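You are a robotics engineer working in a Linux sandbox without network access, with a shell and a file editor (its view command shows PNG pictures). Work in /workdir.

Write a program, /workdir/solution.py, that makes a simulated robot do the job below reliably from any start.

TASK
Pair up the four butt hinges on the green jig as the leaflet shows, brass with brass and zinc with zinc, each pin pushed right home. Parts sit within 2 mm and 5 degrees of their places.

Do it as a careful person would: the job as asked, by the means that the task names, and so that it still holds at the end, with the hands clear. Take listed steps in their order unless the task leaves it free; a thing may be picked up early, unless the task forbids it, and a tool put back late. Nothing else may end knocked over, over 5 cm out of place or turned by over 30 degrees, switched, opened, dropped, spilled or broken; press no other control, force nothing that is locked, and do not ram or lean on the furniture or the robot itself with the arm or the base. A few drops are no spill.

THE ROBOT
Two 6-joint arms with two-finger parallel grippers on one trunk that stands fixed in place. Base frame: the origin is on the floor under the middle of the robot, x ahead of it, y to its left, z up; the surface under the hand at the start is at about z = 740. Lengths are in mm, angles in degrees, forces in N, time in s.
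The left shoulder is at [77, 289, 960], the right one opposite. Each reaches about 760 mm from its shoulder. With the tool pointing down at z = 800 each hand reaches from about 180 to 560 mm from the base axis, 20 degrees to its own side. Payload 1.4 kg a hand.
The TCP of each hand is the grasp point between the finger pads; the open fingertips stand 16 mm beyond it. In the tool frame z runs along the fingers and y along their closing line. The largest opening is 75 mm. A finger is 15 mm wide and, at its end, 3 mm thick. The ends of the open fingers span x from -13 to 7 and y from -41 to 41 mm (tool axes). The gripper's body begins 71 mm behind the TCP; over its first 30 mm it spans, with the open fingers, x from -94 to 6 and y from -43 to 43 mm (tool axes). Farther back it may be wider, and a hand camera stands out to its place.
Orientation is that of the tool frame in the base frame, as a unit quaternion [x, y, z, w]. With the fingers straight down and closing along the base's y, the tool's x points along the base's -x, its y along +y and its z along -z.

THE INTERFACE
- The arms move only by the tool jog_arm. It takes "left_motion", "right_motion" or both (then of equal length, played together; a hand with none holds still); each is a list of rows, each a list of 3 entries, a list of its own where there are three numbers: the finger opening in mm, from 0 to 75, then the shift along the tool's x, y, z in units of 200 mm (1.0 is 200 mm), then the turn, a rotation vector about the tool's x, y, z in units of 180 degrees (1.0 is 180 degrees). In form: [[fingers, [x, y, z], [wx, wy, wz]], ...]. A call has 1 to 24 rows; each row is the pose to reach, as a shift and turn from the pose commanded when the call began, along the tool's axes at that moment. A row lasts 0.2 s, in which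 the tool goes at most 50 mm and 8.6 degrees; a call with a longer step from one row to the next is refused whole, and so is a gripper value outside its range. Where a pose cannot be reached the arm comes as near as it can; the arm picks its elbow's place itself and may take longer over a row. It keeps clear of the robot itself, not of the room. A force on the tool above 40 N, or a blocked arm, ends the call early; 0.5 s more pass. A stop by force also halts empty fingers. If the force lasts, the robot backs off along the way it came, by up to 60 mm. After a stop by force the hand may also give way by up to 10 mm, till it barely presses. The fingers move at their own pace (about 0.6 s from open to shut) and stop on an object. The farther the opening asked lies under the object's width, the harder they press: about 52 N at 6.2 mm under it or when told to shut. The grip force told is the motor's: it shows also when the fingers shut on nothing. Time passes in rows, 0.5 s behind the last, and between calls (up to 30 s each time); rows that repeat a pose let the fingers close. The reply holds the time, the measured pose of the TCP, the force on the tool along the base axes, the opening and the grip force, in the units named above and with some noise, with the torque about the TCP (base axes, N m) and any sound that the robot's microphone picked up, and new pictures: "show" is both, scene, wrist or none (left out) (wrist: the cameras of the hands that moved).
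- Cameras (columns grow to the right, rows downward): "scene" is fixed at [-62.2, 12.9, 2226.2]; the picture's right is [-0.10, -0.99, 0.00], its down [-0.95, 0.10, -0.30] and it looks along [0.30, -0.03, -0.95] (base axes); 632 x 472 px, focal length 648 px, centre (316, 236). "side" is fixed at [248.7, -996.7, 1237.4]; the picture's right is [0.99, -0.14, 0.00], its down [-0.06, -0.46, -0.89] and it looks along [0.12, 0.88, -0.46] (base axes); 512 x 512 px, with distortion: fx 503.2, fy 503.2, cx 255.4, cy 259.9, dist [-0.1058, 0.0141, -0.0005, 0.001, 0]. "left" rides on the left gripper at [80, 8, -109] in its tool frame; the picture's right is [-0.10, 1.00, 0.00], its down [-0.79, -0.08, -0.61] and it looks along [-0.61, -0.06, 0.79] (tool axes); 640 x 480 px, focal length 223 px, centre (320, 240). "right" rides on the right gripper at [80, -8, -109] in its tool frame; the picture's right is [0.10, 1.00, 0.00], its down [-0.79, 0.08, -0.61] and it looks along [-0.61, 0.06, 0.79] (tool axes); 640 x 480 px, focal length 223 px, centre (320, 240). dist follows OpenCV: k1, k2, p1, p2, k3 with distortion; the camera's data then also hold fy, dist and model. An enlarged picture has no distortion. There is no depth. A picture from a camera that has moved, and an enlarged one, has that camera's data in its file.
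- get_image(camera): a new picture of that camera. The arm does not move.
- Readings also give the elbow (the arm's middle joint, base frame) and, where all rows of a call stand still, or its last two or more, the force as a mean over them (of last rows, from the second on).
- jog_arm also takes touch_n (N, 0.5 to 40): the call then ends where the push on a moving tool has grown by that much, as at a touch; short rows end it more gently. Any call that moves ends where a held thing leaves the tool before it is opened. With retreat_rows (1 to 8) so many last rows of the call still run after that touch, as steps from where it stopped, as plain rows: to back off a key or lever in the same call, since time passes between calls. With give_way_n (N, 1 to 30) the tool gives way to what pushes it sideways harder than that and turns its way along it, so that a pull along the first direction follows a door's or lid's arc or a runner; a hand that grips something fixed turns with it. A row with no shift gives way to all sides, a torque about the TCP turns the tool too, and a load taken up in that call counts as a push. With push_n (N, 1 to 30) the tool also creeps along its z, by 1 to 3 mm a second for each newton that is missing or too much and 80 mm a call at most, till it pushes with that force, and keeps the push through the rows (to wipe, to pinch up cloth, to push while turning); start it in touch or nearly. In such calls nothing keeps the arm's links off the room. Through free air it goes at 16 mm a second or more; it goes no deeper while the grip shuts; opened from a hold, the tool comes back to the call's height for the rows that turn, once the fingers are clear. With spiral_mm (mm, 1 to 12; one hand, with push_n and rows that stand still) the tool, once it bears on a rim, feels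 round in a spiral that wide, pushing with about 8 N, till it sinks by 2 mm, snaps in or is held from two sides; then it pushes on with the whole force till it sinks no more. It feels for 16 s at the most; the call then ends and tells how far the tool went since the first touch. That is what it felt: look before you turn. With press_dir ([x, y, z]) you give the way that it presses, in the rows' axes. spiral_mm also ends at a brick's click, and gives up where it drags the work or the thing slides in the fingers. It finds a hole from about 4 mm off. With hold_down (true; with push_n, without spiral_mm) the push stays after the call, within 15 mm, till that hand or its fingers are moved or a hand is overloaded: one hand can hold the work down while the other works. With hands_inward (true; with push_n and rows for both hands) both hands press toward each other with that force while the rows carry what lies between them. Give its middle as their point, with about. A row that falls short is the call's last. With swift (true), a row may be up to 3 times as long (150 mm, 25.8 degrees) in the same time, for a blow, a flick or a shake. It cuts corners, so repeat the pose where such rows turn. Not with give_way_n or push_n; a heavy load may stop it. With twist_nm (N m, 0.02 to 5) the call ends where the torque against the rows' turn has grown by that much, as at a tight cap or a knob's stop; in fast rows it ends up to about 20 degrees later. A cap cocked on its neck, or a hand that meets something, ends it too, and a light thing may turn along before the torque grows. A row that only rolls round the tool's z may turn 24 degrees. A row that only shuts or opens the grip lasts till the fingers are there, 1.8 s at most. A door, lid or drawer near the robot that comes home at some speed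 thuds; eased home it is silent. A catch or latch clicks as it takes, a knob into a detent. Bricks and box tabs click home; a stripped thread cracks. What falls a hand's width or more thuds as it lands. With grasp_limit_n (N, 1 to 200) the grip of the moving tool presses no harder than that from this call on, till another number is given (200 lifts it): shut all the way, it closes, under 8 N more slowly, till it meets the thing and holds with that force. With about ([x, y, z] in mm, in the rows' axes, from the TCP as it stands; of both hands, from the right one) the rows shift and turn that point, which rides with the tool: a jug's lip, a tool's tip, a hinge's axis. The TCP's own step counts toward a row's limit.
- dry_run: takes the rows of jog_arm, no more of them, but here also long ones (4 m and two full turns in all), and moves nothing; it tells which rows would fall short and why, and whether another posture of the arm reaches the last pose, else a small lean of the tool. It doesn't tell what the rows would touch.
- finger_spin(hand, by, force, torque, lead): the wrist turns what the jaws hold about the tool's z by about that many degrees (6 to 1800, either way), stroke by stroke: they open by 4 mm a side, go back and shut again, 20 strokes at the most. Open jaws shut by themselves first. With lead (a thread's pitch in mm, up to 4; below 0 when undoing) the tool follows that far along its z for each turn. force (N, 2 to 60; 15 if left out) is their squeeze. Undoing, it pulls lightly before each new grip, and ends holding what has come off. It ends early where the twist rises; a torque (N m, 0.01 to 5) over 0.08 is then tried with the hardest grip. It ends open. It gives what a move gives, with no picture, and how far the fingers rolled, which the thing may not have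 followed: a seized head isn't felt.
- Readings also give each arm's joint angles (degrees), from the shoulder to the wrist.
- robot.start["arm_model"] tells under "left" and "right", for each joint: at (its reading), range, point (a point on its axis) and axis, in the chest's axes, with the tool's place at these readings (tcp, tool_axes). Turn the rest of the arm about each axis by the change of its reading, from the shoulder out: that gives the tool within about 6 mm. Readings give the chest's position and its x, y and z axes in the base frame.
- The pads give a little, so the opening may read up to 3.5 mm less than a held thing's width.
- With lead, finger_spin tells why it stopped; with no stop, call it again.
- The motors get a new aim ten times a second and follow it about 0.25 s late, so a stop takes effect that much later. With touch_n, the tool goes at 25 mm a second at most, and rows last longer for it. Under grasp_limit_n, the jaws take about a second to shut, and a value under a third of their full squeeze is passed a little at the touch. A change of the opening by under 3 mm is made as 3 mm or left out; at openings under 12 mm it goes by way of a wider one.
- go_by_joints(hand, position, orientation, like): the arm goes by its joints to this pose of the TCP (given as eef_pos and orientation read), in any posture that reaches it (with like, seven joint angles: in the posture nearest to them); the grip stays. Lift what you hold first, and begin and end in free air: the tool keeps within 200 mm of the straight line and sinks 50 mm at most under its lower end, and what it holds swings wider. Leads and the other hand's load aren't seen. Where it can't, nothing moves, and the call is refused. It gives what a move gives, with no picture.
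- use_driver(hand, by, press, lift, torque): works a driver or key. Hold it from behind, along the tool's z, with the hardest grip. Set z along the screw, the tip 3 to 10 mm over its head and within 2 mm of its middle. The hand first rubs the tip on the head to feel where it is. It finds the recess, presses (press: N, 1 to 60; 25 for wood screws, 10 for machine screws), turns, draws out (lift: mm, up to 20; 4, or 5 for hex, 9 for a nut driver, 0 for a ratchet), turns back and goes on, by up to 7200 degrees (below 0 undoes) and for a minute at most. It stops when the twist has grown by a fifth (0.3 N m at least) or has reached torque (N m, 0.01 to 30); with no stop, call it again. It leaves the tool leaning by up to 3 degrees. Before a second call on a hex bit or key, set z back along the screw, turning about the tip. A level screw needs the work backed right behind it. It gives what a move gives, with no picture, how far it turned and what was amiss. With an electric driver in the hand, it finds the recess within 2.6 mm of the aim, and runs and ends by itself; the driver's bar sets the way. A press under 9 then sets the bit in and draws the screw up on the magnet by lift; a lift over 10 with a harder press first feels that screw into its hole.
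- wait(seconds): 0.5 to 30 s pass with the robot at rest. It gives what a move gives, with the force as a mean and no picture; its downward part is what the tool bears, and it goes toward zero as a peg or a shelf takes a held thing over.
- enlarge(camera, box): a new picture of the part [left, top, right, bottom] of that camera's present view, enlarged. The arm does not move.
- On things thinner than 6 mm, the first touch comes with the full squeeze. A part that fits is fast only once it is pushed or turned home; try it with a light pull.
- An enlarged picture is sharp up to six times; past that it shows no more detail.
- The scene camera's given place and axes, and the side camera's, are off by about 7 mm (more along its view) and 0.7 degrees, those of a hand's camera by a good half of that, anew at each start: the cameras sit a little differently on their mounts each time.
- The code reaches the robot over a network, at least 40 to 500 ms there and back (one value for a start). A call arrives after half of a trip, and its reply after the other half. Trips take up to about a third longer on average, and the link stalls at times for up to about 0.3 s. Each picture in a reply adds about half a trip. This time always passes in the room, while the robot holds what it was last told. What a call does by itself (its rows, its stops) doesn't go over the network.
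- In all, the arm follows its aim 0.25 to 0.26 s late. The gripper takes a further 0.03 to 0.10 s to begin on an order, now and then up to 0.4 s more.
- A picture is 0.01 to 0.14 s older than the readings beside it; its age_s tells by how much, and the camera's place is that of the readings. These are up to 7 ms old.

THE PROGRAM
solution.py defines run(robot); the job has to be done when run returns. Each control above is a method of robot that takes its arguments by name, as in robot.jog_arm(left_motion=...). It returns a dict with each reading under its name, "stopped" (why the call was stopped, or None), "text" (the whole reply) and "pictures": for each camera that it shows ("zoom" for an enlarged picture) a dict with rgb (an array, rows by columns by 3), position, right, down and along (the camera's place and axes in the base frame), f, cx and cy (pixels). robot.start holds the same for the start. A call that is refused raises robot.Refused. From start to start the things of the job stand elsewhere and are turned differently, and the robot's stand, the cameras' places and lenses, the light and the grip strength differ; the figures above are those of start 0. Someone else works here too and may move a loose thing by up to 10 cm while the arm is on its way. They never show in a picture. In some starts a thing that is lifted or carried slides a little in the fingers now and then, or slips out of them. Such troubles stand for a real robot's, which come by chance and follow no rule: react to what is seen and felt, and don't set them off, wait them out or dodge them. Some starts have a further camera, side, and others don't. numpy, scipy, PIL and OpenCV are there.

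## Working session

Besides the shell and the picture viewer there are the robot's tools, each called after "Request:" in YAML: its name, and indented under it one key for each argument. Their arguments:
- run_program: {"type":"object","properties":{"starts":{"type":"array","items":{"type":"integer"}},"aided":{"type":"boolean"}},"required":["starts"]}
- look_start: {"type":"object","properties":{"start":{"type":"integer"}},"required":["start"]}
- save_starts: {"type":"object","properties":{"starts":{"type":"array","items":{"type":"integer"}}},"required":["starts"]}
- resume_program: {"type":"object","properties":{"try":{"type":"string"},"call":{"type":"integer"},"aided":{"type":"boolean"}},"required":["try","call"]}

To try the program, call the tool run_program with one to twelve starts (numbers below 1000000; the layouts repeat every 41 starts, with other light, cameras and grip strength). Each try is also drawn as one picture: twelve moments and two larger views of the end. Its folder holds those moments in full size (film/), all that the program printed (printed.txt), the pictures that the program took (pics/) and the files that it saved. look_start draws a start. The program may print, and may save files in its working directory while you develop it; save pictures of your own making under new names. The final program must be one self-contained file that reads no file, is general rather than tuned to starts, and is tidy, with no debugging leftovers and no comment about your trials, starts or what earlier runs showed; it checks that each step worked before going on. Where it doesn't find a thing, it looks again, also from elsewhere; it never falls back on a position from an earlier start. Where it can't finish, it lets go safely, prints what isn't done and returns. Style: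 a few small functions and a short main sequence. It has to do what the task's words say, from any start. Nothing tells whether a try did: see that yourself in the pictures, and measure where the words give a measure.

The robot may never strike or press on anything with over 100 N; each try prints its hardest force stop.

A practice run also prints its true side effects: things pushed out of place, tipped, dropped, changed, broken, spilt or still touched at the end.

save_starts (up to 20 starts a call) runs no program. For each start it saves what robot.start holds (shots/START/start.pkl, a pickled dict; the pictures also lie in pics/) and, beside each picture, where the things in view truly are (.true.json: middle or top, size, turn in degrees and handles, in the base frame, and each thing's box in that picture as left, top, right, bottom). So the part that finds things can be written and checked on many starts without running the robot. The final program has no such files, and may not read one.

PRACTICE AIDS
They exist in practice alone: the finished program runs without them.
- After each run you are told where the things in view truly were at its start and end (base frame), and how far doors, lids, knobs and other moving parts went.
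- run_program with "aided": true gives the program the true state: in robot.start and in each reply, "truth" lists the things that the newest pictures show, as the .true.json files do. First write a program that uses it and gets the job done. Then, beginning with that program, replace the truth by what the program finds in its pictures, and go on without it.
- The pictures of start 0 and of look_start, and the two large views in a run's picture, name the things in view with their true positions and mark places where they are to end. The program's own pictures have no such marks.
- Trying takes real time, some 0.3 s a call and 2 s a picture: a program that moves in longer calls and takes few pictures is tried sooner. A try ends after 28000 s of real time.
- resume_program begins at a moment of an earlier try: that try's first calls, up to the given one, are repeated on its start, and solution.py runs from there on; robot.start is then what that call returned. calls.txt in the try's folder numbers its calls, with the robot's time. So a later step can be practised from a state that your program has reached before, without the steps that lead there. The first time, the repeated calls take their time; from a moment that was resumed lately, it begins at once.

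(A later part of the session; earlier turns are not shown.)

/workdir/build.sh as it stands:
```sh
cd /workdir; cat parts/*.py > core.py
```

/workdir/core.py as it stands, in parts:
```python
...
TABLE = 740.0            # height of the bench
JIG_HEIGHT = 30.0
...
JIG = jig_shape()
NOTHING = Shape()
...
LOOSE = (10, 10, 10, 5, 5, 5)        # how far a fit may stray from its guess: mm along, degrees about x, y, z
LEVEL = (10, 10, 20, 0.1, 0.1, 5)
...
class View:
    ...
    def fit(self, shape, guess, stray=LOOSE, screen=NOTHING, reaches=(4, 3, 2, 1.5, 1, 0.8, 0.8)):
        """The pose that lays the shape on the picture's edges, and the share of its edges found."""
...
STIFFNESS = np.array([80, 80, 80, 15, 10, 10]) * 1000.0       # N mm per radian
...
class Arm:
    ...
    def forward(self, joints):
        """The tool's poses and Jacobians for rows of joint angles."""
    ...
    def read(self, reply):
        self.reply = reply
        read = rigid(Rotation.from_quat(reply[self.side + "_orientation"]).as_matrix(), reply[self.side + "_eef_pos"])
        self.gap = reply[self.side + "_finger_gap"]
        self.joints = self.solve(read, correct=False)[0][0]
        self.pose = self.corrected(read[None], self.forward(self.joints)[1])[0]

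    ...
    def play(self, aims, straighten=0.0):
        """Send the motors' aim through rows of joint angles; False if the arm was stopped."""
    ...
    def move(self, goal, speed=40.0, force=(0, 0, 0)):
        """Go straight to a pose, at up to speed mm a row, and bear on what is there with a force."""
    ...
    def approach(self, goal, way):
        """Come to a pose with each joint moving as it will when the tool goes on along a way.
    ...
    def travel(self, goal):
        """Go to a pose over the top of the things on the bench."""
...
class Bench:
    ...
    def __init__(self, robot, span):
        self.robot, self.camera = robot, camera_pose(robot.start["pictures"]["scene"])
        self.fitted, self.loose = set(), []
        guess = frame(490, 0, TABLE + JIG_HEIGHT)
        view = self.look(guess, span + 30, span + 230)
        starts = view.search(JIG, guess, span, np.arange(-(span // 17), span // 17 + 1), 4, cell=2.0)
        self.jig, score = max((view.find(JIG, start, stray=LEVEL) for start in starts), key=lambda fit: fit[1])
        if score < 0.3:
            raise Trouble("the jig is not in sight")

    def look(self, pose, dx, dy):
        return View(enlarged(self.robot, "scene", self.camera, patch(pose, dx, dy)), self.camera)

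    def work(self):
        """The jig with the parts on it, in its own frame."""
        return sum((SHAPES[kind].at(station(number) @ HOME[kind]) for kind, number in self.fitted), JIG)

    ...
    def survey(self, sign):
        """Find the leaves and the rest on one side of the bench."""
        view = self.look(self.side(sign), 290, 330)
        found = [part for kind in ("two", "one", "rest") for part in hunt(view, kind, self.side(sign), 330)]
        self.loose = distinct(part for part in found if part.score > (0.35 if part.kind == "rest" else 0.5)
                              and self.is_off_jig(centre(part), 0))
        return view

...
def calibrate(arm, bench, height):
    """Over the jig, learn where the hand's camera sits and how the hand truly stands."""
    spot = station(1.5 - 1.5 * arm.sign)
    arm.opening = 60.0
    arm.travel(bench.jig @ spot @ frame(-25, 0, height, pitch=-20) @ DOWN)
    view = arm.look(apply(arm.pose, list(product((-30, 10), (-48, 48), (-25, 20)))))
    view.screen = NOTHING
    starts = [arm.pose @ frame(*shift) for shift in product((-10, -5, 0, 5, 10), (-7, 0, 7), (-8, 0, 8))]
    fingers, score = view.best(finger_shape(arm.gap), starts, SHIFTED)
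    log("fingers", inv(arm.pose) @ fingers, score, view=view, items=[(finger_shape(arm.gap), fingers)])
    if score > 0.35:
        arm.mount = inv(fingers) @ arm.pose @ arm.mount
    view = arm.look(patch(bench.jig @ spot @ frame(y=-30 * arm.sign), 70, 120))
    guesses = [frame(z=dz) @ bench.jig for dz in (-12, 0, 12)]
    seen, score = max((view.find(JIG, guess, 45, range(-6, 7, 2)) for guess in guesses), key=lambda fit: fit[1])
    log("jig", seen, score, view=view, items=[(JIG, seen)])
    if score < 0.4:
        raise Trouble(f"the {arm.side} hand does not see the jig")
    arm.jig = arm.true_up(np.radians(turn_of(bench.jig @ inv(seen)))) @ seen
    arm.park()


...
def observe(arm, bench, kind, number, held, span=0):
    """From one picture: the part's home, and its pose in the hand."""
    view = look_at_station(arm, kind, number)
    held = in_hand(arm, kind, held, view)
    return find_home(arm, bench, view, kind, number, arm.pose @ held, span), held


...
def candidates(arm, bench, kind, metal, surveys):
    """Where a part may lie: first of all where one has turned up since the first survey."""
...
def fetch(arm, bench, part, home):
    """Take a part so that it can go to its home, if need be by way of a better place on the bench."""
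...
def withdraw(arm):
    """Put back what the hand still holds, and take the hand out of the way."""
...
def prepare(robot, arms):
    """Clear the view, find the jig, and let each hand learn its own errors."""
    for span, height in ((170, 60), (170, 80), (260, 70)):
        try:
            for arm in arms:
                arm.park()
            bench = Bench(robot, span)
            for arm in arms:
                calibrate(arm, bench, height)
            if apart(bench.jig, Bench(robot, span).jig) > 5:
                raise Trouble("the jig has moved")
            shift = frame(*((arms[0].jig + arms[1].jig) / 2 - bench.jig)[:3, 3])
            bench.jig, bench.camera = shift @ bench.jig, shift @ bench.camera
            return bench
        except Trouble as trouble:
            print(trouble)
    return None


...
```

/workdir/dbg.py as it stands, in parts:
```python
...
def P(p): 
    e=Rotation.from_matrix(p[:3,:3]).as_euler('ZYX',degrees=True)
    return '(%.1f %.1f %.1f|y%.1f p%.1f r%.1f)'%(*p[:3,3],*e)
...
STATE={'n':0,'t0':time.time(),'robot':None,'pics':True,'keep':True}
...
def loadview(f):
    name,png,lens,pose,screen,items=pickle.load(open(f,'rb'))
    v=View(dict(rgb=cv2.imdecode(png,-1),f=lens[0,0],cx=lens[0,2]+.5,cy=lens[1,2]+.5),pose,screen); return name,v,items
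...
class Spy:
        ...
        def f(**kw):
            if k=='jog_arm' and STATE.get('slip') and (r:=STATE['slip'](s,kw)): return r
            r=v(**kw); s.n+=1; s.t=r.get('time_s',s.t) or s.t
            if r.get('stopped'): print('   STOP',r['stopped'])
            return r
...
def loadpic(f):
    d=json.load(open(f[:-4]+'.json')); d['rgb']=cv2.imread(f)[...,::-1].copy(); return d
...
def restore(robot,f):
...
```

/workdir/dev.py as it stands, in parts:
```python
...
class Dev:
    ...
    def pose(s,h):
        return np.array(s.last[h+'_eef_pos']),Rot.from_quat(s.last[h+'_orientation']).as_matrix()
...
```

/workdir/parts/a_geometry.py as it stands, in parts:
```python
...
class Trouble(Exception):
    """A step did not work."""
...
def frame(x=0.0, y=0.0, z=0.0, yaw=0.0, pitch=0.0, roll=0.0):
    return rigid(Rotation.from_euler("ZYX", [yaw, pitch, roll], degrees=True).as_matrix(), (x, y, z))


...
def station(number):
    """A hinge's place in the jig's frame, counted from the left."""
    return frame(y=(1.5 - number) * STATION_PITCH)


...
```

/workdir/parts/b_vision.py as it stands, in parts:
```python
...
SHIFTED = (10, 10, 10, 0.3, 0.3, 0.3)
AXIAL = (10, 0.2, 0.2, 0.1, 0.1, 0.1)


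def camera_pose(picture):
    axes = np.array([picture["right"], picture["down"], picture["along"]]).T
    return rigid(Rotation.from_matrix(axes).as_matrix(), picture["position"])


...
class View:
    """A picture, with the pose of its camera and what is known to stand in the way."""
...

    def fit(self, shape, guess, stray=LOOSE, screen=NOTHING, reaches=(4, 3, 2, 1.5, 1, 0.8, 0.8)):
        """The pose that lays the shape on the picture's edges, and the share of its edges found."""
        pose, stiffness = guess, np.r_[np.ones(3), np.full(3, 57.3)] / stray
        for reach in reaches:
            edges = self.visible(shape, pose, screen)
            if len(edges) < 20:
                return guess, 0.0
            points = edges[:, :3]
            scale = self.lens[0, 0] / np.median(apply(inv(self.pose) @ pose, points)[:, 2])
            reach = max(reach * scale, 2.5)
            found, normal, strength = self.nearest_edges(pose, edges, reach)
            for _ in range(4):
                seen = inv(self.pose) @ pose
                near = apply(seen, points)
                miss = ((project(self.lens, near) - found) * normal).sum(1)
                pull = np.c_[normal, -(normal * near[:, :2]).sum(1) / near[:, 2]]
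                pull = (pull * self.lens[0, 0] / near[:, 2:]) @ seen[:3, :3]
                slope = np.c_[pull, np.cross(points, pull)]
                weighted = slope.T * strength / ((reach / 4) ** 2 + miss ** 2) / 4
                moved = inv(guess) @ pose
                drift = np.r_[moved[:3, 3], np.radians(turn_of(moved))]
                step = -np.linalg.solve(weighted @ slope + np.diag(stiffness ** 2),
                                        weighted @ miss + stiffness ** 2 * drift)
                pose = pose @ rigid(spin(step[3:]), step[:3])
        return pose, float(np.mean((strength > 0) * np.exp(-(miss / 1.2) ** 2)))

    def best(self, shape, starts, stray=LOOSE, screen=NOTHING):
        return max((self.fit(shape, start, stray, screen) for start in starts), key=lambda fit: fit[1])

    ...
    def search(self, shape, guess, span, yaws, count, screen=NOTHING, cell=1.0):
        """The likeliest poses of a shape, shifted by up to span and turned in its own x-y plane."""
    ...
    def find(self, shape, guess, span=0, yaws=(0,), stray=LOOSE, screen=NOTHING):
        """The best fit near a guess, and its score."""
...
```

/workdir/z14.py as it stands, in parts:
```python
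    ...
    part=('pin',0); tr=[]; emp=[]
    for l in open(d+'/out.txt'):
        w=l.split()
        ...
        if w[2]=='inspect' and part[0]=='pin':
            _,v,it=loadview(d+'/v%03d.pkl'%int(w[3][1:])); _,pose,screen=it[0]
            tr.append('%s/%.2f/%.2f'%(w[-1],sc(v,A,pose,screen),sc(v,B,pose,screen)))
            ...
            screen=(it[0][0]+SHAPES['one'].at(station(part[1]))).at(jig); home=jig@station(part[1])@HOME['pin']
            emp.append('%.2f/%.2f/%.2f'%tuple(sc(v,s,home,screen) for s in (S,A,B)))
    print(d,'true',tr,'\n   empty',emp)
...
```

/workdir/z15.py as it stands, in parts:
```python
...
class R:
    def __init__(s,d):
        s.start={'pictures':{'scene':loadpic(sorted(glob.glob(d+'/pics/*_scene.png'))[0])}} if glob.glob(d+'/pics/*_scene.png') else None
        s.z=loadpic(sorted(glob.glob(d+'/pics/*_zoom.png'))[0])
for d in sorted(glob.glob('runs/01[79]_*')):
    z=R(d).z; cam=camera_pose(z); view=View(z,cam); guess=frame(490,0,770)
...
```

```bash
cd /workdir && cat > z16.py <<'EOF'
from dbg import *
import glob
for d in sorted(glob.glob('runs/01[79]_*')):
    z=loadpic(sorted(glob.glob(d+'/pics/*_zoom.png'))[0]); cam=camera_pose(z); view=View(z,cam); guess=frame(490,0,770)
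    starts=view.search(JIG,guess,170,np.arange(-10,11),4,cell=2.0)
    jig,score=max((view.find(JIG,s,stray=LEVEL) for s in starts),key=lambda f:f[1])
    s=(jig-cam)[:3,3]; jig[:3,3]+=s*(770-jig[2,3])/s[2]
    J=[l.split()[3] for l in open(d+'/out.txt') if ' jig #' in l]
    signs=[1,1,-1] if d.endswith('13') else [1,-1]*3
    for n,sign in list(zip(J,signs))[:4]:
        _,v,it=loadview(d+'/v%03d.pkl'%int(n[1:])); spot=station(1.5-1.5*sign); t=time.time()
        fits=[v.find(JIG,jig@spot@frame(z=dz,roll=r)@inv(spot),45,range(-6,7,2)) for dz,r in product((0,-11,11),(0,-4,4))]
        b=max(fits,key=lambda f:f[1])
        print(d[5:],n,P(inv(jig@spot)@b[0]@spot),' '.join('%.2f'%f[1] for f in fits),'%.0fs'%(time.time()-t))
EOF
python3 z16.py
```

```text
017_start1 #2 (18.1 -9.8 -4.2|y-1.5 p0.9 r-0.5) 0.64 0.47 0.44 0.44 0.64 0.38 0.40 0.41 0.48 6s
017_start1 #4 (25.6 -2.3 1.1|y3.1 p-1.6 r-2.5) 0.71 0.58 0.35 0.60 0.41 0.36 0.41 0.71 0.35 6s
017_start2 #2 (0.8 23.3 -6.6|y-1.2 p2.8 r2.2) 0.32 0.32 0.38 0.64 0.58 0.64 0.23 0.29 0.30 6s
017_start2 #4 (3.5 24.0 2.2|y-0.4 p-2.5 r-1.3) 0.73 0.40 0.47 0.44 0.36 0.73 0.73 0.73 0.35 6s
017_start4 #2 (-5.8 4.1 0.5|y0.9 p-1.3 r-2.5) 0.37 0.67 0.34 0.34 0.41 0.28 0.67 0.41 0.61 7s
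017_start4 #4 (-2.4 17.5 0.9|y2.0 p-1.4 r0.6) 0.71 0.42 0.71 0.39 0.28 0.71 0.39 0.40 0.38 6s
017_start9 #2 (8.4 12.7 1.1|y-4.6 p-1.0 r2.2) 0.72 0.36 0.72 0.72 0.31 0.35 0.44 0.33 0.72 6s
017_start9 #4 (3.7 18.5 -1.4|y-1.3 p-0.1 r-1.2) 0.73 0.49 0.46 0.45 0.38 0.64 0.46 0.57 0.35 6s
019_start10 #2 (4.4 7.2 -3.7|y1.7 p1.0 r0.2) 0.69 0.43 0.69 0.69 0.69 0.38 0.36 0.39 0.69 6s
019_start10 #4 (6.9 3.3 -4.3|y-2.3 p1.0 r-2.3) 0.43 0.71 0.41 0.71 0.39 0.43 0.36 0.38 0.33 7s
019_start11 #2 (4.1 6.6 -4.8|y-4.2 p1.7 r-0.7) 0.61 0.46 0.61 0.61 0.61 0.36 0.33 0.35 0.38 6s
019_start11 #4 (2.1 8.3 -4.5|y-2.5 p1.7 r0.2) 0.70 0.70 0.43 0.70 0.37 0.70 0.40 0.67 0.37 6s
019_start12 #2 (-4.7 -25.4 5.2|y0.7 p-3.5 r-2.2) 0.47 0.75 0.37 0.41 0.48 0.35 0.75 0.46 0.41 6s
019_start12 #4 (-5.5 -7.4 2.2|y-2.9 p-2.5 r1.6) 0.49 0.33 0.75 0.38 0.31 0.41 0.75 0.39 0.39 6s
019_start13 #2 (-12.2 -0.8 -0.2|y1.8 p0.1 r-4.9) 0.40 0.76 0.28 0.33 0.39 0.23 0.76 0.42 0.26 7s
019_start13 #4 (-12.2 -1.8 0.0|y1.8 p0.0 r-4.8) 0.39 0.76 0.33 0.38 0.40 0.30 0.76 0.36 0.32 7s
019_start13 #6 (-7.3 12.1 -2.9|y-0.7 p-0.0 r1.1) 0.80 0.41 0.80 0.47 0.41 0.80 0.40 0.80 0.43 7s
019_start5 #2 (12.2 9.7 2.3|y-0.5 p-2.3 r4.1) 0.45 0.38 0.71 0.71 0.34 0.36 0.40 0.35 0.45 7s
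019_start5 #4 (9.7 14.8 -0.0|y-1.1 p-1.0 r0.4) 0.74 0.42 0.74 0.39 0.31 0.74 0.74 0.74 0.39 7s
019_start6 #2 (-4.3 7.7 -2.5|y-2.4 p1.3 r-0.7) 0.71 0.48 0.71 0.43 0.71 0.36 0.35 0.37 0.70 7s
019_start6 #4 (-3.2 11.1 -0.1|y-4.0 p-1.1 r-0.2) 0.64 0.38 0.43 0.40 0.33 0.41 0.43 0.38 0.36 7s
019_start7 #2 (17.3 9.1 5.3|y0.3 p-4.1 r-0.0) 0.50 0.72 0.38 0.39 0.42 0.36 0.72 0.38 0.44 7s
019_start7 #4 (14.5 22.5 3.5|y-0.2 p-2.6 r0.6) 0.55 0.39 0.75 0.39 0.33 0.55 0.75 0.75 0.46 7s
019_start8 #2 (-0.5 -1.7 -3.8|y2.1 p1.2 r-1.2) 0.71 0.47 0.39 0.42 0.70 0.33 0.36 0.35 0.43 7s
019_start8 #4 (-4.2 1.1 -0.5|y-4.6 p-0.0 r2.4) 0.71 0.27 0.71 0.29 0.26 0.52 0.71 0.23 0.42 7s
019_start8 #6 (0.5 -1.8 -2.6|y-0.1 p-1.6 r0.2) 0.69 0.42 0.46 0.43 0.69 0.34 0.42 0.34 0.69 7s
019_start8 #8 (-4.6 2.6 -1.0|y-4.7 p0.0 r2.4) 0.75 0.30 0.75 0.36 0.25 0.41 0.75 0.34 0.37 7s
```

```bash
cd /workdir && cat > z17.py <<'EOF'
from dbg import *
import glob
C=[]
for d in sorted(glob.glob('runs/01[79]_*')):
    z=loadpic(sorted(glob.glob(d+'/pics/*_zoom.png'))[0]); cam=camera_pose(z); view=View(z,cam); guess=frame(490,0,770)
    starts=view.search(JIG,guess,170,np.arange(-10,11),4,cell=2.0)
    jig,score=max((view.find(JIG,s,stray=LEVEL) for s in starts),key=lambda f:f[1])
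    s=(jig-cam)[:3,3]; jig[:3,3]+=s*(770-jig[2,3])/s[2]
    J=[l.split()[3] for l in open(d+'/out.txt') if ' jig #' in l]
    signs=[1,1,-1] if d.endswith('13') else [1,-1]*3
    for n,sign in list(zip(J,signs))[:4]: C.append((d+'/v%03d.pkl'%int(n[1:]),jig,sign))
pickle.dump(C,open('calib_cases.pkl','wb'))
for f,jig,sign in C:
    _,v,it=loadview(f); spot=station(1.5-1.5*sign); t=time.time(); out=[]
    for roll,pitch in [(0,0),(-4,0),(4,0),(0,-4),(0,4)]:
        g=jig@spot@frame(roll=roll,pitch=pitch)@inv(spot)
        a=v.find(JIG,g,45,range(-6,7,2)); a2=v.find(JIG,a[0],20,(-2,0,2))
        ss=v.search(JIG,g,45,range(-6,7,2),3,cell=1.5)
        b=max((v.fit(JIG,s,reaches=(9,9,7,7,5,5,4,3,2,1.5,1,.8,.8)) for s in ss),key=lambda f:f[1])
        out.append('%.2f/%.2f/%.2f'%(a[1],a2[1],b[1]))
    print(f[5:],*out,'%.0fs'%(time.time()-t))
EOF
python3 z17.py
```

```text
017_start1/v002.pkl 0.64/0.64/0.64 0.47/0.48/0.48 0.44/0.64/0.64 0.44/0.44/0.44 0.64/0.64/0.64 8s
017_start1/v004.pkl 0.71/0.71/0.71 0.58/0.58/0.71 0.35/0.43/0.43 0.45/0.53/0.71 0.71/0.71/0.71 7s
017_start2/v002.pkl 0.32/0.33/0.41 0.32/0.32/0.30 0.38/0.46/0.64 0.38/0.45/0.35 0.39/0.64/0.64 9s
017_start2/v004.pkl 0.73/0.73/0.73 0.40/0.41/0.73 0.47/0.47/0.73 0.73/0.73/0.73 0.56/0.56/0.73 8s
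017_start4/v002.pkl 0.37/0.37/0.67 0.67/0.67/0.67 0.34/0.37/0.37 0.67/0.67/0.67 0.43/0.43/0.67 8s
017_start4/v004.pkl 0.71/0.71/0.71 0.42/0.42/0.71 0.71/0.71/0.71 0.71/0.71/0.71 0.53/0.53/0.71 7s
017_start9/v002.pkl 0.72/0.72/0.72 0.36/0.50/0.43 0.72/0.72/0.71 0.50/0.50/0.72 0.72/0.72/0.72 7s
017_start9/v004.pkl 0.73/0.73/0.73 0.49/0.73/0.73 0.46/0.45/0.45 0.56/0.56/0.73 0.73/0.73/0.73 7s
019_start10/v002.pkl 0.69/0.69/0.69 0.43/0.43/0.43 0.69/0.69/0.69 0.44/0.44/0.44 0.69/0.69/0.69 7s
019_start10/v004.pkl 0.43/0.43/0.43 0.71/0.71/0.71 0.41/0.41/0.36 0.41/0.41/0.36 0.71/0.71/0.71 8s
019_start11/v002.pkl 0.61/0.61/0.61 0.46/0.61/0.61 0.61/0.61/0.61 0.43/0.42/0.61 0.61/0.61/0.60 9s
019_start11/v004.pkl 0.70/0.70/0.70 0.70/0.70/0.70 0.43/0.45/0.70 0.52/0.52/0.70 0.70/0.70/0.70 7s
019_start12/v002.pkl 0.47/0.47/0.75 0.75/0.75/0.75 0.37/0.38/0.37 0.42/0.42/0.75 0.42/0.52/0.52 7s
019_start12/v004.pkl 0.49/0.55/0.75 0.33/0.40/0.40 0.75/0.75/0.75 0.75/0.75/0.75 0.46/0.55/0.75 7s
019_start13/v002.pkl 0.40/0.49/0.76 0.76/0.76/0.76 0.28/0.35/0.33 0.39/0.76/0.76 0.35/0.40/0.76 7s
019_start13/v004.pkl 0.39/0.74/0.76 0.76/0.76/0.76 0.33/0.34/0.38 0.76/0.76/0.76 0.38/0.39/0.76 6s
019_start13/v006.pkl 0.80/0.80/0.80 0.41/0.41/0.80 0.80/0.80/0.80 0.80/0.80/0.80 0.80/0.80/0.80 5s
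019_start5/v002.pkl 0.45/0.50/0.72 0.38/0.40/0.39 0.71/0.71/0.71 0.51/0.51/0.71 0.72/0.71/0.72 6s
019_start5/v004.pkl 0.74/0.74/0.74 0.42/0.74/0.74 0.74/0.74/0.74 0.74/0.74/0.74 0.57/0.57/0.74 6s
019_start6/v002.pkl 0.71/0.70/0.71 0.48/0.71/0.70 0.71/0.71/0.71 0.47/0.47/0.71 0.71/0.70/0.71 6s
019_start6/v004.pkl 0.64/0.64/0.64 0.38/0.38/0.64 0.43/0.53/0.64 0.64/0.64/0.64 0.45/0.45/0.64 6s
019_start7/v002.pkl 0.50/0.50/0.72 0.72/0.72/0.72 0.38/0.40/0.43 0.72/0.72/0.72 0.50/0.50/0.72 6s
019_start7/v004.pkl 0.55/0.55/0.75 0.39/0.39/0.42 0.75/0.75/0.75 0.75/0.75/0.75 0.52/0.55/0.75 6s
019_start8/v002.pkl 0.71/0.71/0.71 0.47/0.45/0.70 0.39/0.39/0.71 0.51/0.51/0.71 0.70/0.70/0.71 6s
019_start8/v004.pkl 0.71/0.70/0.70 0.27/0.28/0.26 0.71/0.70/0.70 0.71/0.70/0.71 0.43/0.52/0.71 6s
019_start8/v006.pkl 0.69/0.69/0.69 0.42/0.43/0.69 0.46/0.69/0.69 0.69/0.69/0.69 0.45/0.70/0.69 5s
019_start8/v008.pkl 0.75/0.75/0.75 0.30/0.38/0.51 0.75/0.75/0.75 0.75/0.75/0.75 0.44/0.44/0.75 6s
```

```bash
cd /workdir && cat > ed.py <<'EOF'
V,A,B,J,G=('parts/%s.py'%n for n in('b_vision','c_arm','d_bench','e_job','a_geometry'))
def sub(p,a,b):
    s=open(p).read(); assert s.count(a)==1,(p,a,s.count(a)); open(p,'w').write(s.replace(a,b))
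EOF
python3 - <<'EOF'
from ed import *
sub(V,'''AXIAL = (10, 0.2, 0.2, 0.1, 0.1, 0.1)
''','''AXIAL = (10, 0.2, 0.2, 0.1, 0.1, 0.1)
NEAR = (4, 3, 2, 1.5, 1, 0.8, 0.8)   # how far off, in mm, a fit seeks its edges, round by round
WIDE = (9, 9, 7, 7, 5, 5) + NEAR
''')
sub(V,'reaches=(4, 3, 2, 1.5, 1, 0.8, 0.8)):','reaches=NEAR):')
sub(V,'''    def best(self, shape, starts, stray=LOOSE, screen=NOTHING):
        return max((self.fit(shape, start, stray, screen) for start in starts), key=lambda fit: fit[1])''','''    def best(self, shape, starts, stray=LOOSE, screen=NOTHING, reaches=NEAR):
        return max((self.fit(shape, start, stray, screen, reaches) for start in starts), key=lambda fit: fit[1])''')
sub(B,'''            raise Trouble("the jig is not in sight")
''','''            raise Trouble("the jig is not in sight")
        sight = (self.jig - self.camera)[:3, 3]
        self.shift(sight * (TABLE + JIG_HEIGHT - self.jig[2, 3]) / sight[2])

    def shift(self, by):
        """Take in that the camera, and so the jig, truly stands this much off."""
        self.jig, self.camera = frame(*by) @ self.jig, frame(*by) @ self.camera
''')
sub(B,'''    guesses = [frame(z=dz) @ bench.jig for dz in (-12, 0, 12)]
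    seen, score = max((view.find(JIG, guess, 45, range(-6, 7, 2)) for guess in guesses), key=lambda fit: fit[1])
''','''    guesses = [bench.jig @ spot @ frame(0, 0, 0, 0, *lean) @ inv(spot) for lean in product((0, -3, 3), repeat=2)]
    starts = [start for guess in guesses for start in view.search(JIG, guess, 45, range(-6, 7, 2), 3, cell=1.5)]
    seen, score = view.best(JIG, starts, reaches=WIDE)
''')
sub(B,'''    if score < 0.4:
        raise Trouble(f"the {arm.side}''','''    if score < 0.5:
        raise Trouble(f"the {arm.side}''')
sub(J,'''            shift = frame(*((arms[0].jig + arms[1].jig) / 2 - bench.jig)[:3, 3])
            bench.jig, bench.camera = shift @ bench.jig, shift @ bench.camera
''','''            bench.shift(((arms[0].jig + arms[1].jig) / 2 - bench.jig)[:3, 3])
''')
EOF
sh build.sh
show(){ awk -v k="$2" -v n="$3" '/=====/{on=($4==k && $5==n)} on && / (home|gripped|inspect|plan) |station/' runs/019_start$1/out.txt | sed 's/ *[0-9]* c[0-9]* //' | cut -c1-$4; }
echo START11 one0; show 11 one 0 110; echo START5 one3; show 5 one 3 62
```

```text
START11 one0
plan  [0.00 (-3.4 0.0 19.8|y180.0 p15.0 r180.0) None]
gripped  13.20 (-0.6 -0.4 -0.9|y0.1 p0.1 r0.2)
home #65 (-2.1 2.2 23.4|y0.2 p0.7 r0.0) 0.70 (487.1 99.9 767.2|y0.7 p-0.2 r0.1)
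home #67 (-0.2 -1.3 18.2|y-0.5 p0.2 r-0.3) 0.68 (487.3 100.1 767.3|y0.7 p-0.2 r0.1)
home #69 (0.6 0.8 19.7|y0.1 p-0.3 r0.1) 0.70 (487.3 100.2 766.9|y0.8 p-0.2 r0.2)
home #71 (0.1 -0.1 3.0|y0.6 p-0.5 r0.3) 0.67 (487.2 100.3 767.1|y0.7 p-0.1 r0.0)
home #73 (-0.5 0.7 24.6|y0.0 p0.9 r-0.2) 0.68 (487.3 100.2 767.5|y0.7 p-0.2 r-0.1)
home #75 (-0.2 -0.5 18.8|y-0.0 p0.0 r-0.1) 0.66 (486.8 100.0 767.1|y0.6 p-0.2 r-0.0)
home #77 (-1.1 -1.0 14.1|y-0.1 p0.1 r0.1) 0.65 (487.1 100.5 766.2|y0.7 p-0.0 r0.1)
home #79 (1.2 0.6 24.5|y-0.0 p0.1 r-0.6) 0.70 (487.3 100.3 766.7|y0.7 p-0.2 r0.2)
home #81 (-3.0 -0.1 15.3|y0.0 p0.2 r0.3) 0.69 (487.0 100.2 767.1|y0.6 p0.0 r0.2)
home #83 (1.7 0.2 19.9|y0.0 p-0.2 r0.0) 0.70 (487.4 100.3 766.9|y0.7 p-0.2 r0.1)
home #85 (0.1 -0.4 19.1|y0.0 p-0.2 r0.1) 0.70 (487.2 100.3 766.7|y0.7 p-0.2 r0.2)
home #87 (-0.8 -1.5 13.5|y-0.5 p0.4 r-0.2) 0.56 (488.1 100.2 765.4|y1.0 p-0.2 r0.5)
home #89 (0.6 -0.5 24.1|y0.4 p0.1 r0.1) 0.69 (487.2 100.6 767.1|y0.6 p-0.1 r0.1)
home #91 (-1.2 0.0 16.7|y-0.1 p-0.1 r0.1) 0.67 (487.1 100.3 767.2|y0.7 p-0.0 r0.2)
home #93 (-2.5 0.2 15.3|y0.2 p0.4 r0.1) 0.67 (486.8 100.4 767.6|y0.6 p-0.1 r0.1)
home #95 (3.4 -0.3 21.2|y-0.0 p-0.2 r-0.1) 0.67 (487.2 100.4 767.4|y0.7 p-0.2 r0.1)
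home #97 (-0.5 -0.4 18.4|y-0.1 p-0.3 r0.3) 0.67 (486.7 100.5 767.0|y0.6 p-0.1 r0.1)
home #99 (-0.8 -0.5 14.4|y0.1 p0.0 r0.4) 0.68 (487.0 100.8 766.5|y0.7 p0.1 r0.1)
home #101 (-0.9 1.1 22.7|y0.3 p0.1 r-0.7) 0.70 (487.4 100.5 767.9|y0.8 p-0.1 r-0.1)
home #103 (2.0 0.8 20.4|y-0.1 p-0.2 r-0.4) 0.69 (487.3 100.3 767.0|y0.7 p-0.1 r0.1)
home #105 (-0.5 -1.4 15.8|y0.2 p0.2 r0.3) 0.68 (487.2 100.5 766.8|y0.8 p-0.0 r0.2)
home #107 (-0.2 0.4 18.9|y0.1 p-0.2 r0.3) 0.68 (487.6 100.3 767.9|y0.7 p-0.1 r0.1)
home #109 (-1.1 0.4 14.4|y0.1 p0.1 r0.3) 0.68 (487.1 100.5 766.5|y0.7 p0.0 r0.1)
home #111 (-1.1 1.2 24.3|y-0.1 p0.3 r-0.2) 0.70 (487.5 100.2 766.9|y0.7 p-0.1 r0.2)
home #113 (-0.9 -0.3 17.2|y-0.2 p0.3 r-0.1) 0.69 (487.4 100.3 767.1|y0.7 p-0.1 r0.2)
home #115 (0.9 -0.4 17.7|y0.3 p-0.1 r0.2) 0.69 (487.0 100.3 767.1|y0.6 p-0.1 r0.1)
home #117 (-1.1 0.2 17.2|y-0.0 p0.0 r-0.2) 0.70 (487.2 100.2 767.0|y0.7 p-0.1 r0.2)
home #119 (0.6 0.9 17.6|y-0.0 p0.0 r0.1) 0.69 (487.2 100.0 767.0|y0.7 p-0.1 r0.2)
home #121 (1.8 -0.6 13.6|y-0.3 p-0.4 r0.2) 0.64 (486.9 100.1 766.3|y0.7 p-0.1 r0.5)
home #123 (1.9 -1.5 27.1|y-0.2 p-0.6 r0.5) 0.68 (487.2 100.5 766.7|y0.7 p-0.0 r0.2)
home #125 (-0.1 0.1 19.3|y-0.0 p0.1 r-0.2) 0.68 (487.6 100.2 767.4|y0.8 p-0.1 r0.1)
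home #127 (-1.7 -0.1 14.3|y0.3 p-0.1 r0.2) 0.66 (487.1 100.5 766.0|y0.7 p0.1 r0.2)
station 1, brass one-knuckle leaf: it does not go onto its pegs
plan  [0.00 (-3.4 0.0 19.8|y180.0 p15.0 r180.0) None]
gripped  13.20 (-0.3 -0.7 -1.1|y0.1 p0.1 r-0.0)
home #134 (-2.4 0.8 21.2|y-0.0 p1.1 r0.4) 0.68 (487.3 100.2 766.8|y0.7 p-0.1 r0.3)
home #136 (1.0 -0.5 20.0|y-0.1 p-0.1 r-0.2) 0.68 (487.2 100.3 767.1|y0.7 p-0.0 r0.2)
home #138 (0.2 0.2 17.2|y-0.3 p-0.2 r-0.0) 0.69 (487.0 100.3 767.4|y0.6 p0.0 r0.1)
home #140 (-1.2 0.1 14.2|y0.3 p0.3 r0.1) 0.67 (487.2 100.2 766.3|y0.7 p0.1 r0.2)
home #142 (-0.2 -0.2 24.8|y0.3 p0.3 r-0.0) 0.69 (487.5 100.1 766.9|y0.8 p-0.1 r0.2)
home #144 (-0.3 0.1 16.5|y0.0 p0.3 r0.1) 0.68 (487.5 100.1 766.6|y0.7 p-0.1 r0.3)
home #146 (0.1 -0.2 0.3|y0.3 p-0.3 r0.6) 0.68 (486.9 100.1 767.1|y0.6 p-0.1 r0.1)
home #147 (-0.4 -0.3 -0.7|y-0.0 p0.0 r-0.0) 0.71 (487.4 100.4 767.6|y0.6 p-0.2 r0.1)
inspect #148 (0.1 -0.2 -0.1|y0.2 p-0.2 r0.0) 0.67
START5 one3
plan  [0.17 (-2.2 0.0 19.6|y180.0 p10.0 r180.0) None]
gripped  13.30 (0.8 -0.4 -1.1|y0.0 p-0.1 r0.4)
home #156 (-3.0 -2.9 23.1|y-0.1 p0.2 r-0.2) 0.74 (485.2 54.3 7
home #158 (3.0 0.7 20.4|y-0.2 p-0.3 r0.0) 0.74 (485.0 54.4 769
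home #160 (-1.5 0.0 18.3|y0.0 p0.1 r0.0) 0.75 (485.1 54.4 769.
home #162 (-0.5 0.4 18.5|y0.1 p-0.3 r0.1) 0.73 (485.1 54.4 769
home #164 (-1.2 0.3 14.6|y0.0 p0.3 r-0.1) 0.73 (485.3 54.3 767
home #166 (0.0 -0.3 20.1|y0.1 p0.3 r-0.4) 0.74 (485.1 54.2 769
home #168 (1.8 0.1 21.3|y-0.2 p-0.1 r0.1) 0.73 (485.1 54.2 769
home #170 (-0.2 0.5 18.6|y-0.0 p-0.2 r0.2) 0.74 (484.9 54.4 76
home #172 (-0.8 0.3 14.0|y-0.1 p0.1 r-0.1) 0.71 (485.1 54.1 76
home #174 (-0.9 -0.5 21.9|y0.1 p0.4 r-0.2) 0.74 (485.4 54.2 76
home #176 (0.4 -0.7 19.1|y0.0 p-0.1 r0.3) 0.74 (485.0 54.5 769
home #178 (-0.7 -0.9 13.9|y-0.0 p0.3 r-0.4) 0.73 (484.6 54.7 7
home #180 (-0.5 0.5 23.6|y0.2 p-0.3 r-0.1) 0.74 (485.0 54.3 76
home #182 (0.2 1.5 19.2|y-0.3 p-0.0 r0.1) 0.74 (485.2 54.6 769
home #184 (-1.1 -2.0 14.2|y-0.0 p0.7 r-0.0) 0.73 (485.2 54.6 7
home #186 (1.5 0.8 20.5|y0.0 p-0.4 r0.0) 0.74 (485.0 54.5 769.
home #188 (-0.8 -0.1 16.2|y-0.0 p0.3 r-0.2) 0.74 (485.0 54.3 7
home #190 (0.6 0.5 20.0|y0.0 p-0.2 r0.5) 0.74 (485.2 54.6 769.
home #192 (-0.8 -1.8 13.6|y0.0 p0.1 r-0.8) 0.57 (485.6 54.1 76
home #194 (-0.0 -0.2 24.2|y-0.1 p0.1 r0.3) 0.74 (485.4 54.3 76
home #196 (1.0 -0.5 18.6|y-0.2 p-0.3 r-0.3) 0.76 (485.0 54.5 7
home #198 (-1.2 -0.8 15.9|y0.1 p0.2 r-0.5) 0.74 (485.0 54.3 76
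home #200 (-1.0 0.8 18.8|y-0.0 p-0.0 r0.1) 0.74 (485.1 54.3 76
home #202 (-0.4 -1.6 16.1|y-0.0 p0.5 r0.1) 0.75 (485.4 54.3 76
home #204 (1.6 1.6 21.3|y-0.0 p-0.6 r0.0) 0.74 (485.3 54.5 769
home #206 (-0.7 0.2 17.6|y0.1 p0.3 r0.3) 0.75 (485.2 54.4 769.
home #208 (-1.4 -0.0 14.6|y0.1 p0.2 r-0.1) 0.74 (485.2 54.2 76
home #210 (-0.7 -0.3 21.1|y-0.1 p0.1 r-0.3) 0.76 (485.4 54.3 7
home #212 (0.7 -0.5 19.4|y0.3 p-0.2 r-0.1) 0.74 (484.9 54.2 76
home #214 (-0.7 -0.4 13.9|y-0.0 p0.2 r-0.1) 0.73 (484.9 54.6 7
home #216 (0.2 0.1 23.0|y-0.1 p0.2 r0.3) 0.74 (485.1 54.3 769.
home #218 (0.3 0.5 18.4|y-0.0 p-0.2 r-0.1) 0.73 (485.3 54.3 76
home #220 (0.3 -0.2 1.1|y-0.1 p-0.5 r-0.3) 0.68 (484.8 54.5 76
home #221 (-0.2 0.7 -1.1|y0.2 p0.2 r0.2) 0.69 (485.6 53.8 769.
inspect #222 (0.5 -0.1 -0.3|y-0.0 p0.0 r0.4) 0.72
```

```bash
cd /workdir && ls runs/019_start11/ | grep state; cat desc.py
cat > solution.py <<'EOF'
import sys,pickle; sys.path.insert(0,'/workdir')
from dbg import *
def sway(arm,forces):
    arm.play(arm.aim+arm.lead+np.array(forces)@arm.forward(arm.aim)[1][0,:3]/STIFFNESS)
def run(robot):
    robot=Spy(robot); STATE['keep']=False; STATE['pics']=False
    arms,bench=restore(robot,'/workdir/runs/019_start11/state109.pkl'); arm=arms[0]; kind,number='one',0
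    core.log=lambda *a,**k:None
    part=next(candidates(arm,bench,kind,'brass',[bench.survey(1)]))
    held=fetch(arm,bench,part,arm.jig@station(number))
    arm.travel(arm.jig@station(number)@frame(z=40)@inv(held))
    rng=np.random.default_rng(0)
    def see(tag):
        nonlocal home,held
        home,held=observe(arm,bench,kind,number,held); e=inv(home)@arm.pose@held
        print('  ',tag,P(e),end=''); return e[:3,3]
    home=arm.jig@station(number)
    for trial in range(22):
        dx=rng.choice([-1.5,1.5,0])
        for room in (7,0,0):
            arm.approach(home@frame(dx,0,18+room)@inv(held),(0,0,-1)); home,held=observe(arm,bench,kind,number,held,10)
        print('\nT',trial,dx,P(inv(home)@arm.pose@held),end='')
        arm.move(home@frame(dx,0,9.5)@inv(held),3.0); e=see('z10')
        for F in (2,3.5):
            if e[2]>12:
                f=np.array([-np.sign(e[0]),0,0])*F
                sway(arm,np.r_[np.linspace(0,1,7)[1:],1,.5,0][:,None]*f); e=see('sway%.1f'%F)
        if e[2]<12:
            arm.move(home@inv(held),3.0,force=(0,0,-1.5)); e=see('down')
        arm.move(home@frame(z=20)@inv(held),4.0)
    withdraw(arm)
EOF
```

```text
state109.pkl
state229.pkl
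state292.pkl
state318.pkl
state342.pkl
state373.pkl
state39.pkl
state408.pkl
state446.pkl
state496.pkl
state61.pkl
state86.pkl
import sys,glob,re,numpy as np
rows={'two':[],'one':[],'pin':[]}; errs={'two':[],'one':[],'pin':[]}
for pat in sys.argv[1:]:
  for d in sorted(glob.glob('runs/%s*'%pat)):
    kind=None; prev=None; pc=0; k=0
    for l in open(d+'/out.txt'):
        w=l.split()
        if len(w)<3: continue
        if w[2]=='=====': kind=w[3]; prev=None; k=0
        if w[2]=='home':
            v=[float(x) for x in re.findall(r'-?\d+\.\d',l[l.index('('):l.index(')')])]
            c=int(w[1][1:])
            if kind=='pin': low=v[0]>-75
            else: low=v[2]<(6.2 if kind=='two' else 14.45) and prev is not None and abs(prev[0])<1.2 and k>=2 and (v[2]<3 or abs(prev[2]-(10 if kind=='two' else 18))<3)
            if low and prev is not None: rows[kind].append((d[-6:],prev,v)); prev=None; k=0
            elif not low and (v[2]>6 or kind=='pin'):
                prev=v; errs[kind].append((k,v)); k+=1
for kind in rows:
    r=rows[kind]; ok=[(v[2]<1.6 if kind!='pin' else v[0]>-68) for _,p,v in r]
    print(kind,len(r),'ok',sum(ok),'| failed:',' '.join('(%.1f,%.1f,%.0f>%.1f,%.1f,%.1f)'%(*p[:3],*v[:3]) for (d,p,v),o in zip(r,ok) if not o))
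    for k in range(5):
        e=np.array([v[:3] for kk,v in errs[kind] if kk==k])
        if len(e)>2: print('   pass',k,len(e),'mean',e.mean(0).round(1),'sd',e.std(0).round(1))
```

Request:
resume_program:
  try: "019_start11"
  call: 109

```text
start 11: the program ran to its end; ended at 700 s after 284 calls; force stops 0; side effects: none; picture: runs/020_start11/film.png
truly, at the start (base frame, mm): brass two-knuckle leaf middle [450.0, 385.0, 747.0], turned -90.0 degrees; brass one-knuckle leaf middle [366.0, 253.0, 747.0], turned -40.0 degrees; brass hinge pin middle [555.0, 461.0, 766.0], turned -73.0 degrees; brass two-knuckle leaf middle [418.0, 483.0, 747.0], turned -23.0 degrees; brass one-knuckle leaf middle [303.0, 490.0, 747.0], turned 178.0 degrees; brass hinge pin middle [570.0, 413.0, 766.0], turned -73.0 degrees; zinc two-knuckle leaf middle [461.0, -198.0, 747.0], turned -96.0 degrees; zinc one-knuckle leaf middle [365.0, -184.0, 747.0], turned -4.0 degrees; zinc hinge pin middle [602.0, -98.0, 766.0], turned -115.0 degrees; zinc two-knuckle leaf middle [466.0, -339.0, 747.0], turned -100.0 degrees; zinc one-knuckle leaf middle [351.0, -326.0, 747.0], turned -2.0 degrees; zinc hinge pin middle [581.0, -143.0, 766.0], turned -115.0 degrees; zinc pin rest middle [596.0, -123.0, 753.0], turned -115.0 degrees; brass pin rest middle [568.0, 439.0, 753.0], turned -73.0 degrees
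truly, at the end (base frame, mm): brass two-knuckle leaf middle [484.0, 279.0, 777.0], turned -91.0 degrees; brass one-knuckle leaf middle [364.0, 254.0, 747.0], turned -40.0 degrees; brass hinge pin middle [555.0, 461.0, 766.0], turned -73.0 degrees; brass two-knuckle leaf middle [485.0, 172.0, 777.0], turned -90.0 degrees; brass one-knuckle leaf middle [303.0, 490.0, 747.0], turned 178.0 degrees; brass hinge pin middle [570.0, 413.0, 766.0], turned -73.0 degrees; zinc two-knuckle leaf middle [485.0, 67.0, 777.0], turned -90.0 degrees; zinc one-knuckle leaf middle [365.0, -184.0, 747.0], turned -4.0 degrees; zinc hinge pin middle [602.0, -98.0, 766.0], turned -115.0 degrees; zinc two-knuckle leaf middle [485.0, -39.0, 777.0], turned -90.0 degrees; zinc one-knuckle leaf middle [351.0, -326.0, 747.0], turned -2.0 degrees; zinc hinge pin middle [581.0, -143.0, 766.0], turned -115.0 degrees
```

```bash
cd /workdir && sed 's/|y[^)]*)/)/g' runs/020_start11/out.txt; python3 desc.py 017 019 | cut -c1-2500
```

```text
T 0 0.0 (0.6 -0.1 19.0)   z10 (-0.3 -0.2 10.1)   down (0.0 -0.2 0.5)
T 1 1.5 (2.9 0.4 18.9)   z10 (1.9 0.4 14.4)   sway2.0 (2.0 0.3 14.5)   sway3.5 (2.0 0.3 14.5)
T 2 1.5 (1.5 -0.3 18.2)   z10 (2.0 -0.4 14.4)   sway2.0 (2.1 -0.5 14.4)   sway3.5 (2.2 -0.5 14.4)
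T 3 -1.5 (-0.9 0.1 18.9)   z10 (-1.0 -0.0 9.8)   down (0.0 -0.3 0.2)
T 4 -1.5 (-4.2 1.0 15.6)   z10 (-2.7 0.0 14.6)   sway2.0 (1.1 -0.8 10.1)   down (-0.0 -0.2 0.5)
T 5 -1.5 (-2.0 -0.2 17.7)   z10 (-1.7 -0.4 14.4)   sway2.0 (9.6 -1.6 14.1)   sway3.5 (7.7 -1.7 14.0)
T 6 -1.5 (0.5 0.6 18.8)   z10 (-0.8 0.3 14.4)   sway2.0 (-0.1 0.2 8.3)   down (-0.0 -0.2 0.2)
T 7 -1.5 (-0.0 0.4 20.3)   z10 (-1.9 0.1 14.6)   sway2.0 (10.3 -0.5 14.3)   sway3.5 (7.6 -0.3 14.4)
T 8 -1.5 (-1.1 0.7 17.9)   z10 (-0.7 0.1 10.0)   down (0.0 -0.2 0.4)
T 9 0.0 (-3.2 -1.2 15.9)   z10 (-1.8 -1.6 14.5)   sway2.0 (1.4 -1.5 13.3)   sway3.5 (-0.1 -1.6 9.2)   down (0.7 -0.7 3.8)
T 10 1.5 (1.6 0.4 18.2)   z10 (1.1 -1.0 9.8)   down (0.1 -0.2 0.2)
T 11 0.0 (-0.2 0.0 16.8)   z10 (0.1 -0.1 10.7)   down (0.2 -0.3 0.1)
T 12 1.5 (1.3 -0.5 18.6)   z10 (2.0 -0.6 14.5)   sway2.0 (2.2 -0.7 14.4)   sway3.5 (2.2 -0.7 14.5)
T 13 1.5 (-0.5 -0.5 15.8)   z10 (-1.0 -0.9 9.2)   down (0.1 -0.3 0.0)
T 14 0.0 (-1.2 -0.1 14.7)   z10 (0.7 -0.2 11.1)   down (0.1 -0.2 0.0)
T 15 0.0 (0.2 -0.1 17.5)   z10 (-0.1 0.0 10.7)   down (-0.1 -0.1 0.4)
T 16 1.5 (2.3 0.7 19.4)   z10 (2.7 -0.4 14.5)   sway2.0 (2.7 -0.4 14.5)   sway3.5 (2.8 -0.5 14.5)
T 17 1.5 (1.4 -0.5 18.6)   z10 (1.8 -1.3 14.5)   sway2.0 (2.0 -1.4 14.5)   sway3.5 (2.1 -1.4 14.4)
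T 18 1.5 (0.9 0.7 18.5)   z10 (1.5 -0.0 14.3)   sway2.0 (1.7 -0.0 14.4)   sway3.5 (2.2 -0.1 14.4)
T 19 0.0 (-0.3 -0.3 18.1)   z10 (-0.7 -0.3 10.0)   down (0.1 -0.2 0.4)
T 20 -1.5 (-1.8 1.7 17.3)   z10 (-1.0 -1.7 9.9)   down (0.2 -0.3 0.3)
T 21 0.0 (-1.2 -1.2 18.6)   z10 (-0.4 -1.4 8.9)   down (0.2 -0.3 0.1)two 50 ok 44 | failed: (-0.8,-0.4,8>-0.4,0.0,2.4) (-0.5,0.8,9>-2.2,1.1,5.8) (-0.6,0.7,10>-0.3,0.7,4.0) (-0.9,-0.1,10>-2.4,0.0,5.6) (0.4,0.6,10>-0.4,0.5,4.0) (-0.1,0.6,9>0.1,-0.0,2.1)
   pass 0 50 mean [-1.1 -0.4 13.9] sd [2.2 2.7 3. ]
   pass 1 50 mean [-0.2  0.   9.7] sd [1.  0.7 1.7]
   pass 2 15 mean [ 0.5  0.2 10.8] sd [1.  0.5 1.9]
   pass 3 7 mean [ 0.3 -0.3 10.2] sd [0.8 0.6 0.8]
one 70 ok 39 | failed: (0.3,0.2,18>-1.1,0.6,14.0) (0.2,0.3,16>0.9,-0.7,14.2) (0.3,0.2,20>-0.5,-0.2,13.7) (-0.2,-0.1,17>-0.9,-0.0,14.3) (0.5,-1.0,17>1.0,-0.3,14.4) (-0.3,0.1,18>-1.2,-1.0,14.4) (-0.0,-0.2,18>-0.9,-0.0,14.1) (0.6,0.8,20>0.1,-0.1,3.0) (-0.2,-0.5,19>-1.1,-1.0,14.1) (0.1,-0.4,19>-0.8,-1.5,13.5) (-0.5,-0.4,18>-0.8,-0.5,14.4) (-0.2,0.4,19>-1.1,0.4,14.4) (0.6,0.9,18>1.8,-0.6,13.6) (-0.1,0.1,19>-1.7,-0.1,14.3) (0.2,0.2,17>-1.2,0.1,14.2) (0.6,0.7,18>1.8,0.1,14.4) (-0.2,-0.5,17>-0.8,-1.1,13.9) (0.5,-0.3,18>-0.9,-0.7,14.1) (-0.4,-1.0,18>1.2,-0.4,14.3) (0.5,-0.6,19>-1.3,-0.6,14.4) (0.1,0.9,19>-0.7,-2.0,13.6) (0.6,-0.2,19>-0.1,-1.1,12.8) (-0.2,0.5,19>-0.8,0.3,14.0) (0.4,-0.7,19>-0.7,-0.9,13.9) (0.2,1.5,19>-1.1,-2.0,14.2) (0.6,0.5,20>-0.8,-1.8,13.6) (0.7,-0.5,19>-0.7,-0.4,13.9) (-0.1,0.2,20>-0.8,-1.1,13.8) (0.2,-0.0,18>-0.8,0.1,14.0) (0.2,0.9,18>-0.0,-0.7,12.8) (-0.3,0.4,19>-0.9,0.6,14.2)
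   pass 0 72 mean [-1.   0.4 23.4] sd [1.8 2.3 2.2]
   pass 1 72 mean [ 0.1 -0.2 18.4] sd [1.4 0.8 1.8]
   pass 2 48 mean [-0.1  0.1 17.7] sd [1.3 0.8 1.9]
   pass 3 30 mean [-0.1  0.1 18.2] sd [1.2 0.6 2.2]
   pass 4 23 mean [ 0.3 -0.1 18.8] sd [1.  0.7 2. ]
pin 43 ok 41 | failed: (-88.5,-8.2,3>-72.5,3.5,-7.5) (-78.3,0.6,0>-68.8,-1.0,-0.6)
   pass 0 44 mean [-89.5   0.1  -1.6] sd [3.5 4.1 2.9]
   pass 1 43 mean [-81.2   0.1   0.1] sd [1.3 0.8 0.8]
   pass 2 19 mean [-79.7  -0.2  -0.1] sd [2.3 1.  1.1]
   pass 3 14 mean [-82.1  -0.3  -0.5] sd [4.3 0.9 0.9]
   pass 4 13 mean [-82.1  -1.1   0.2] sd [3.  2.8 1.3]
```

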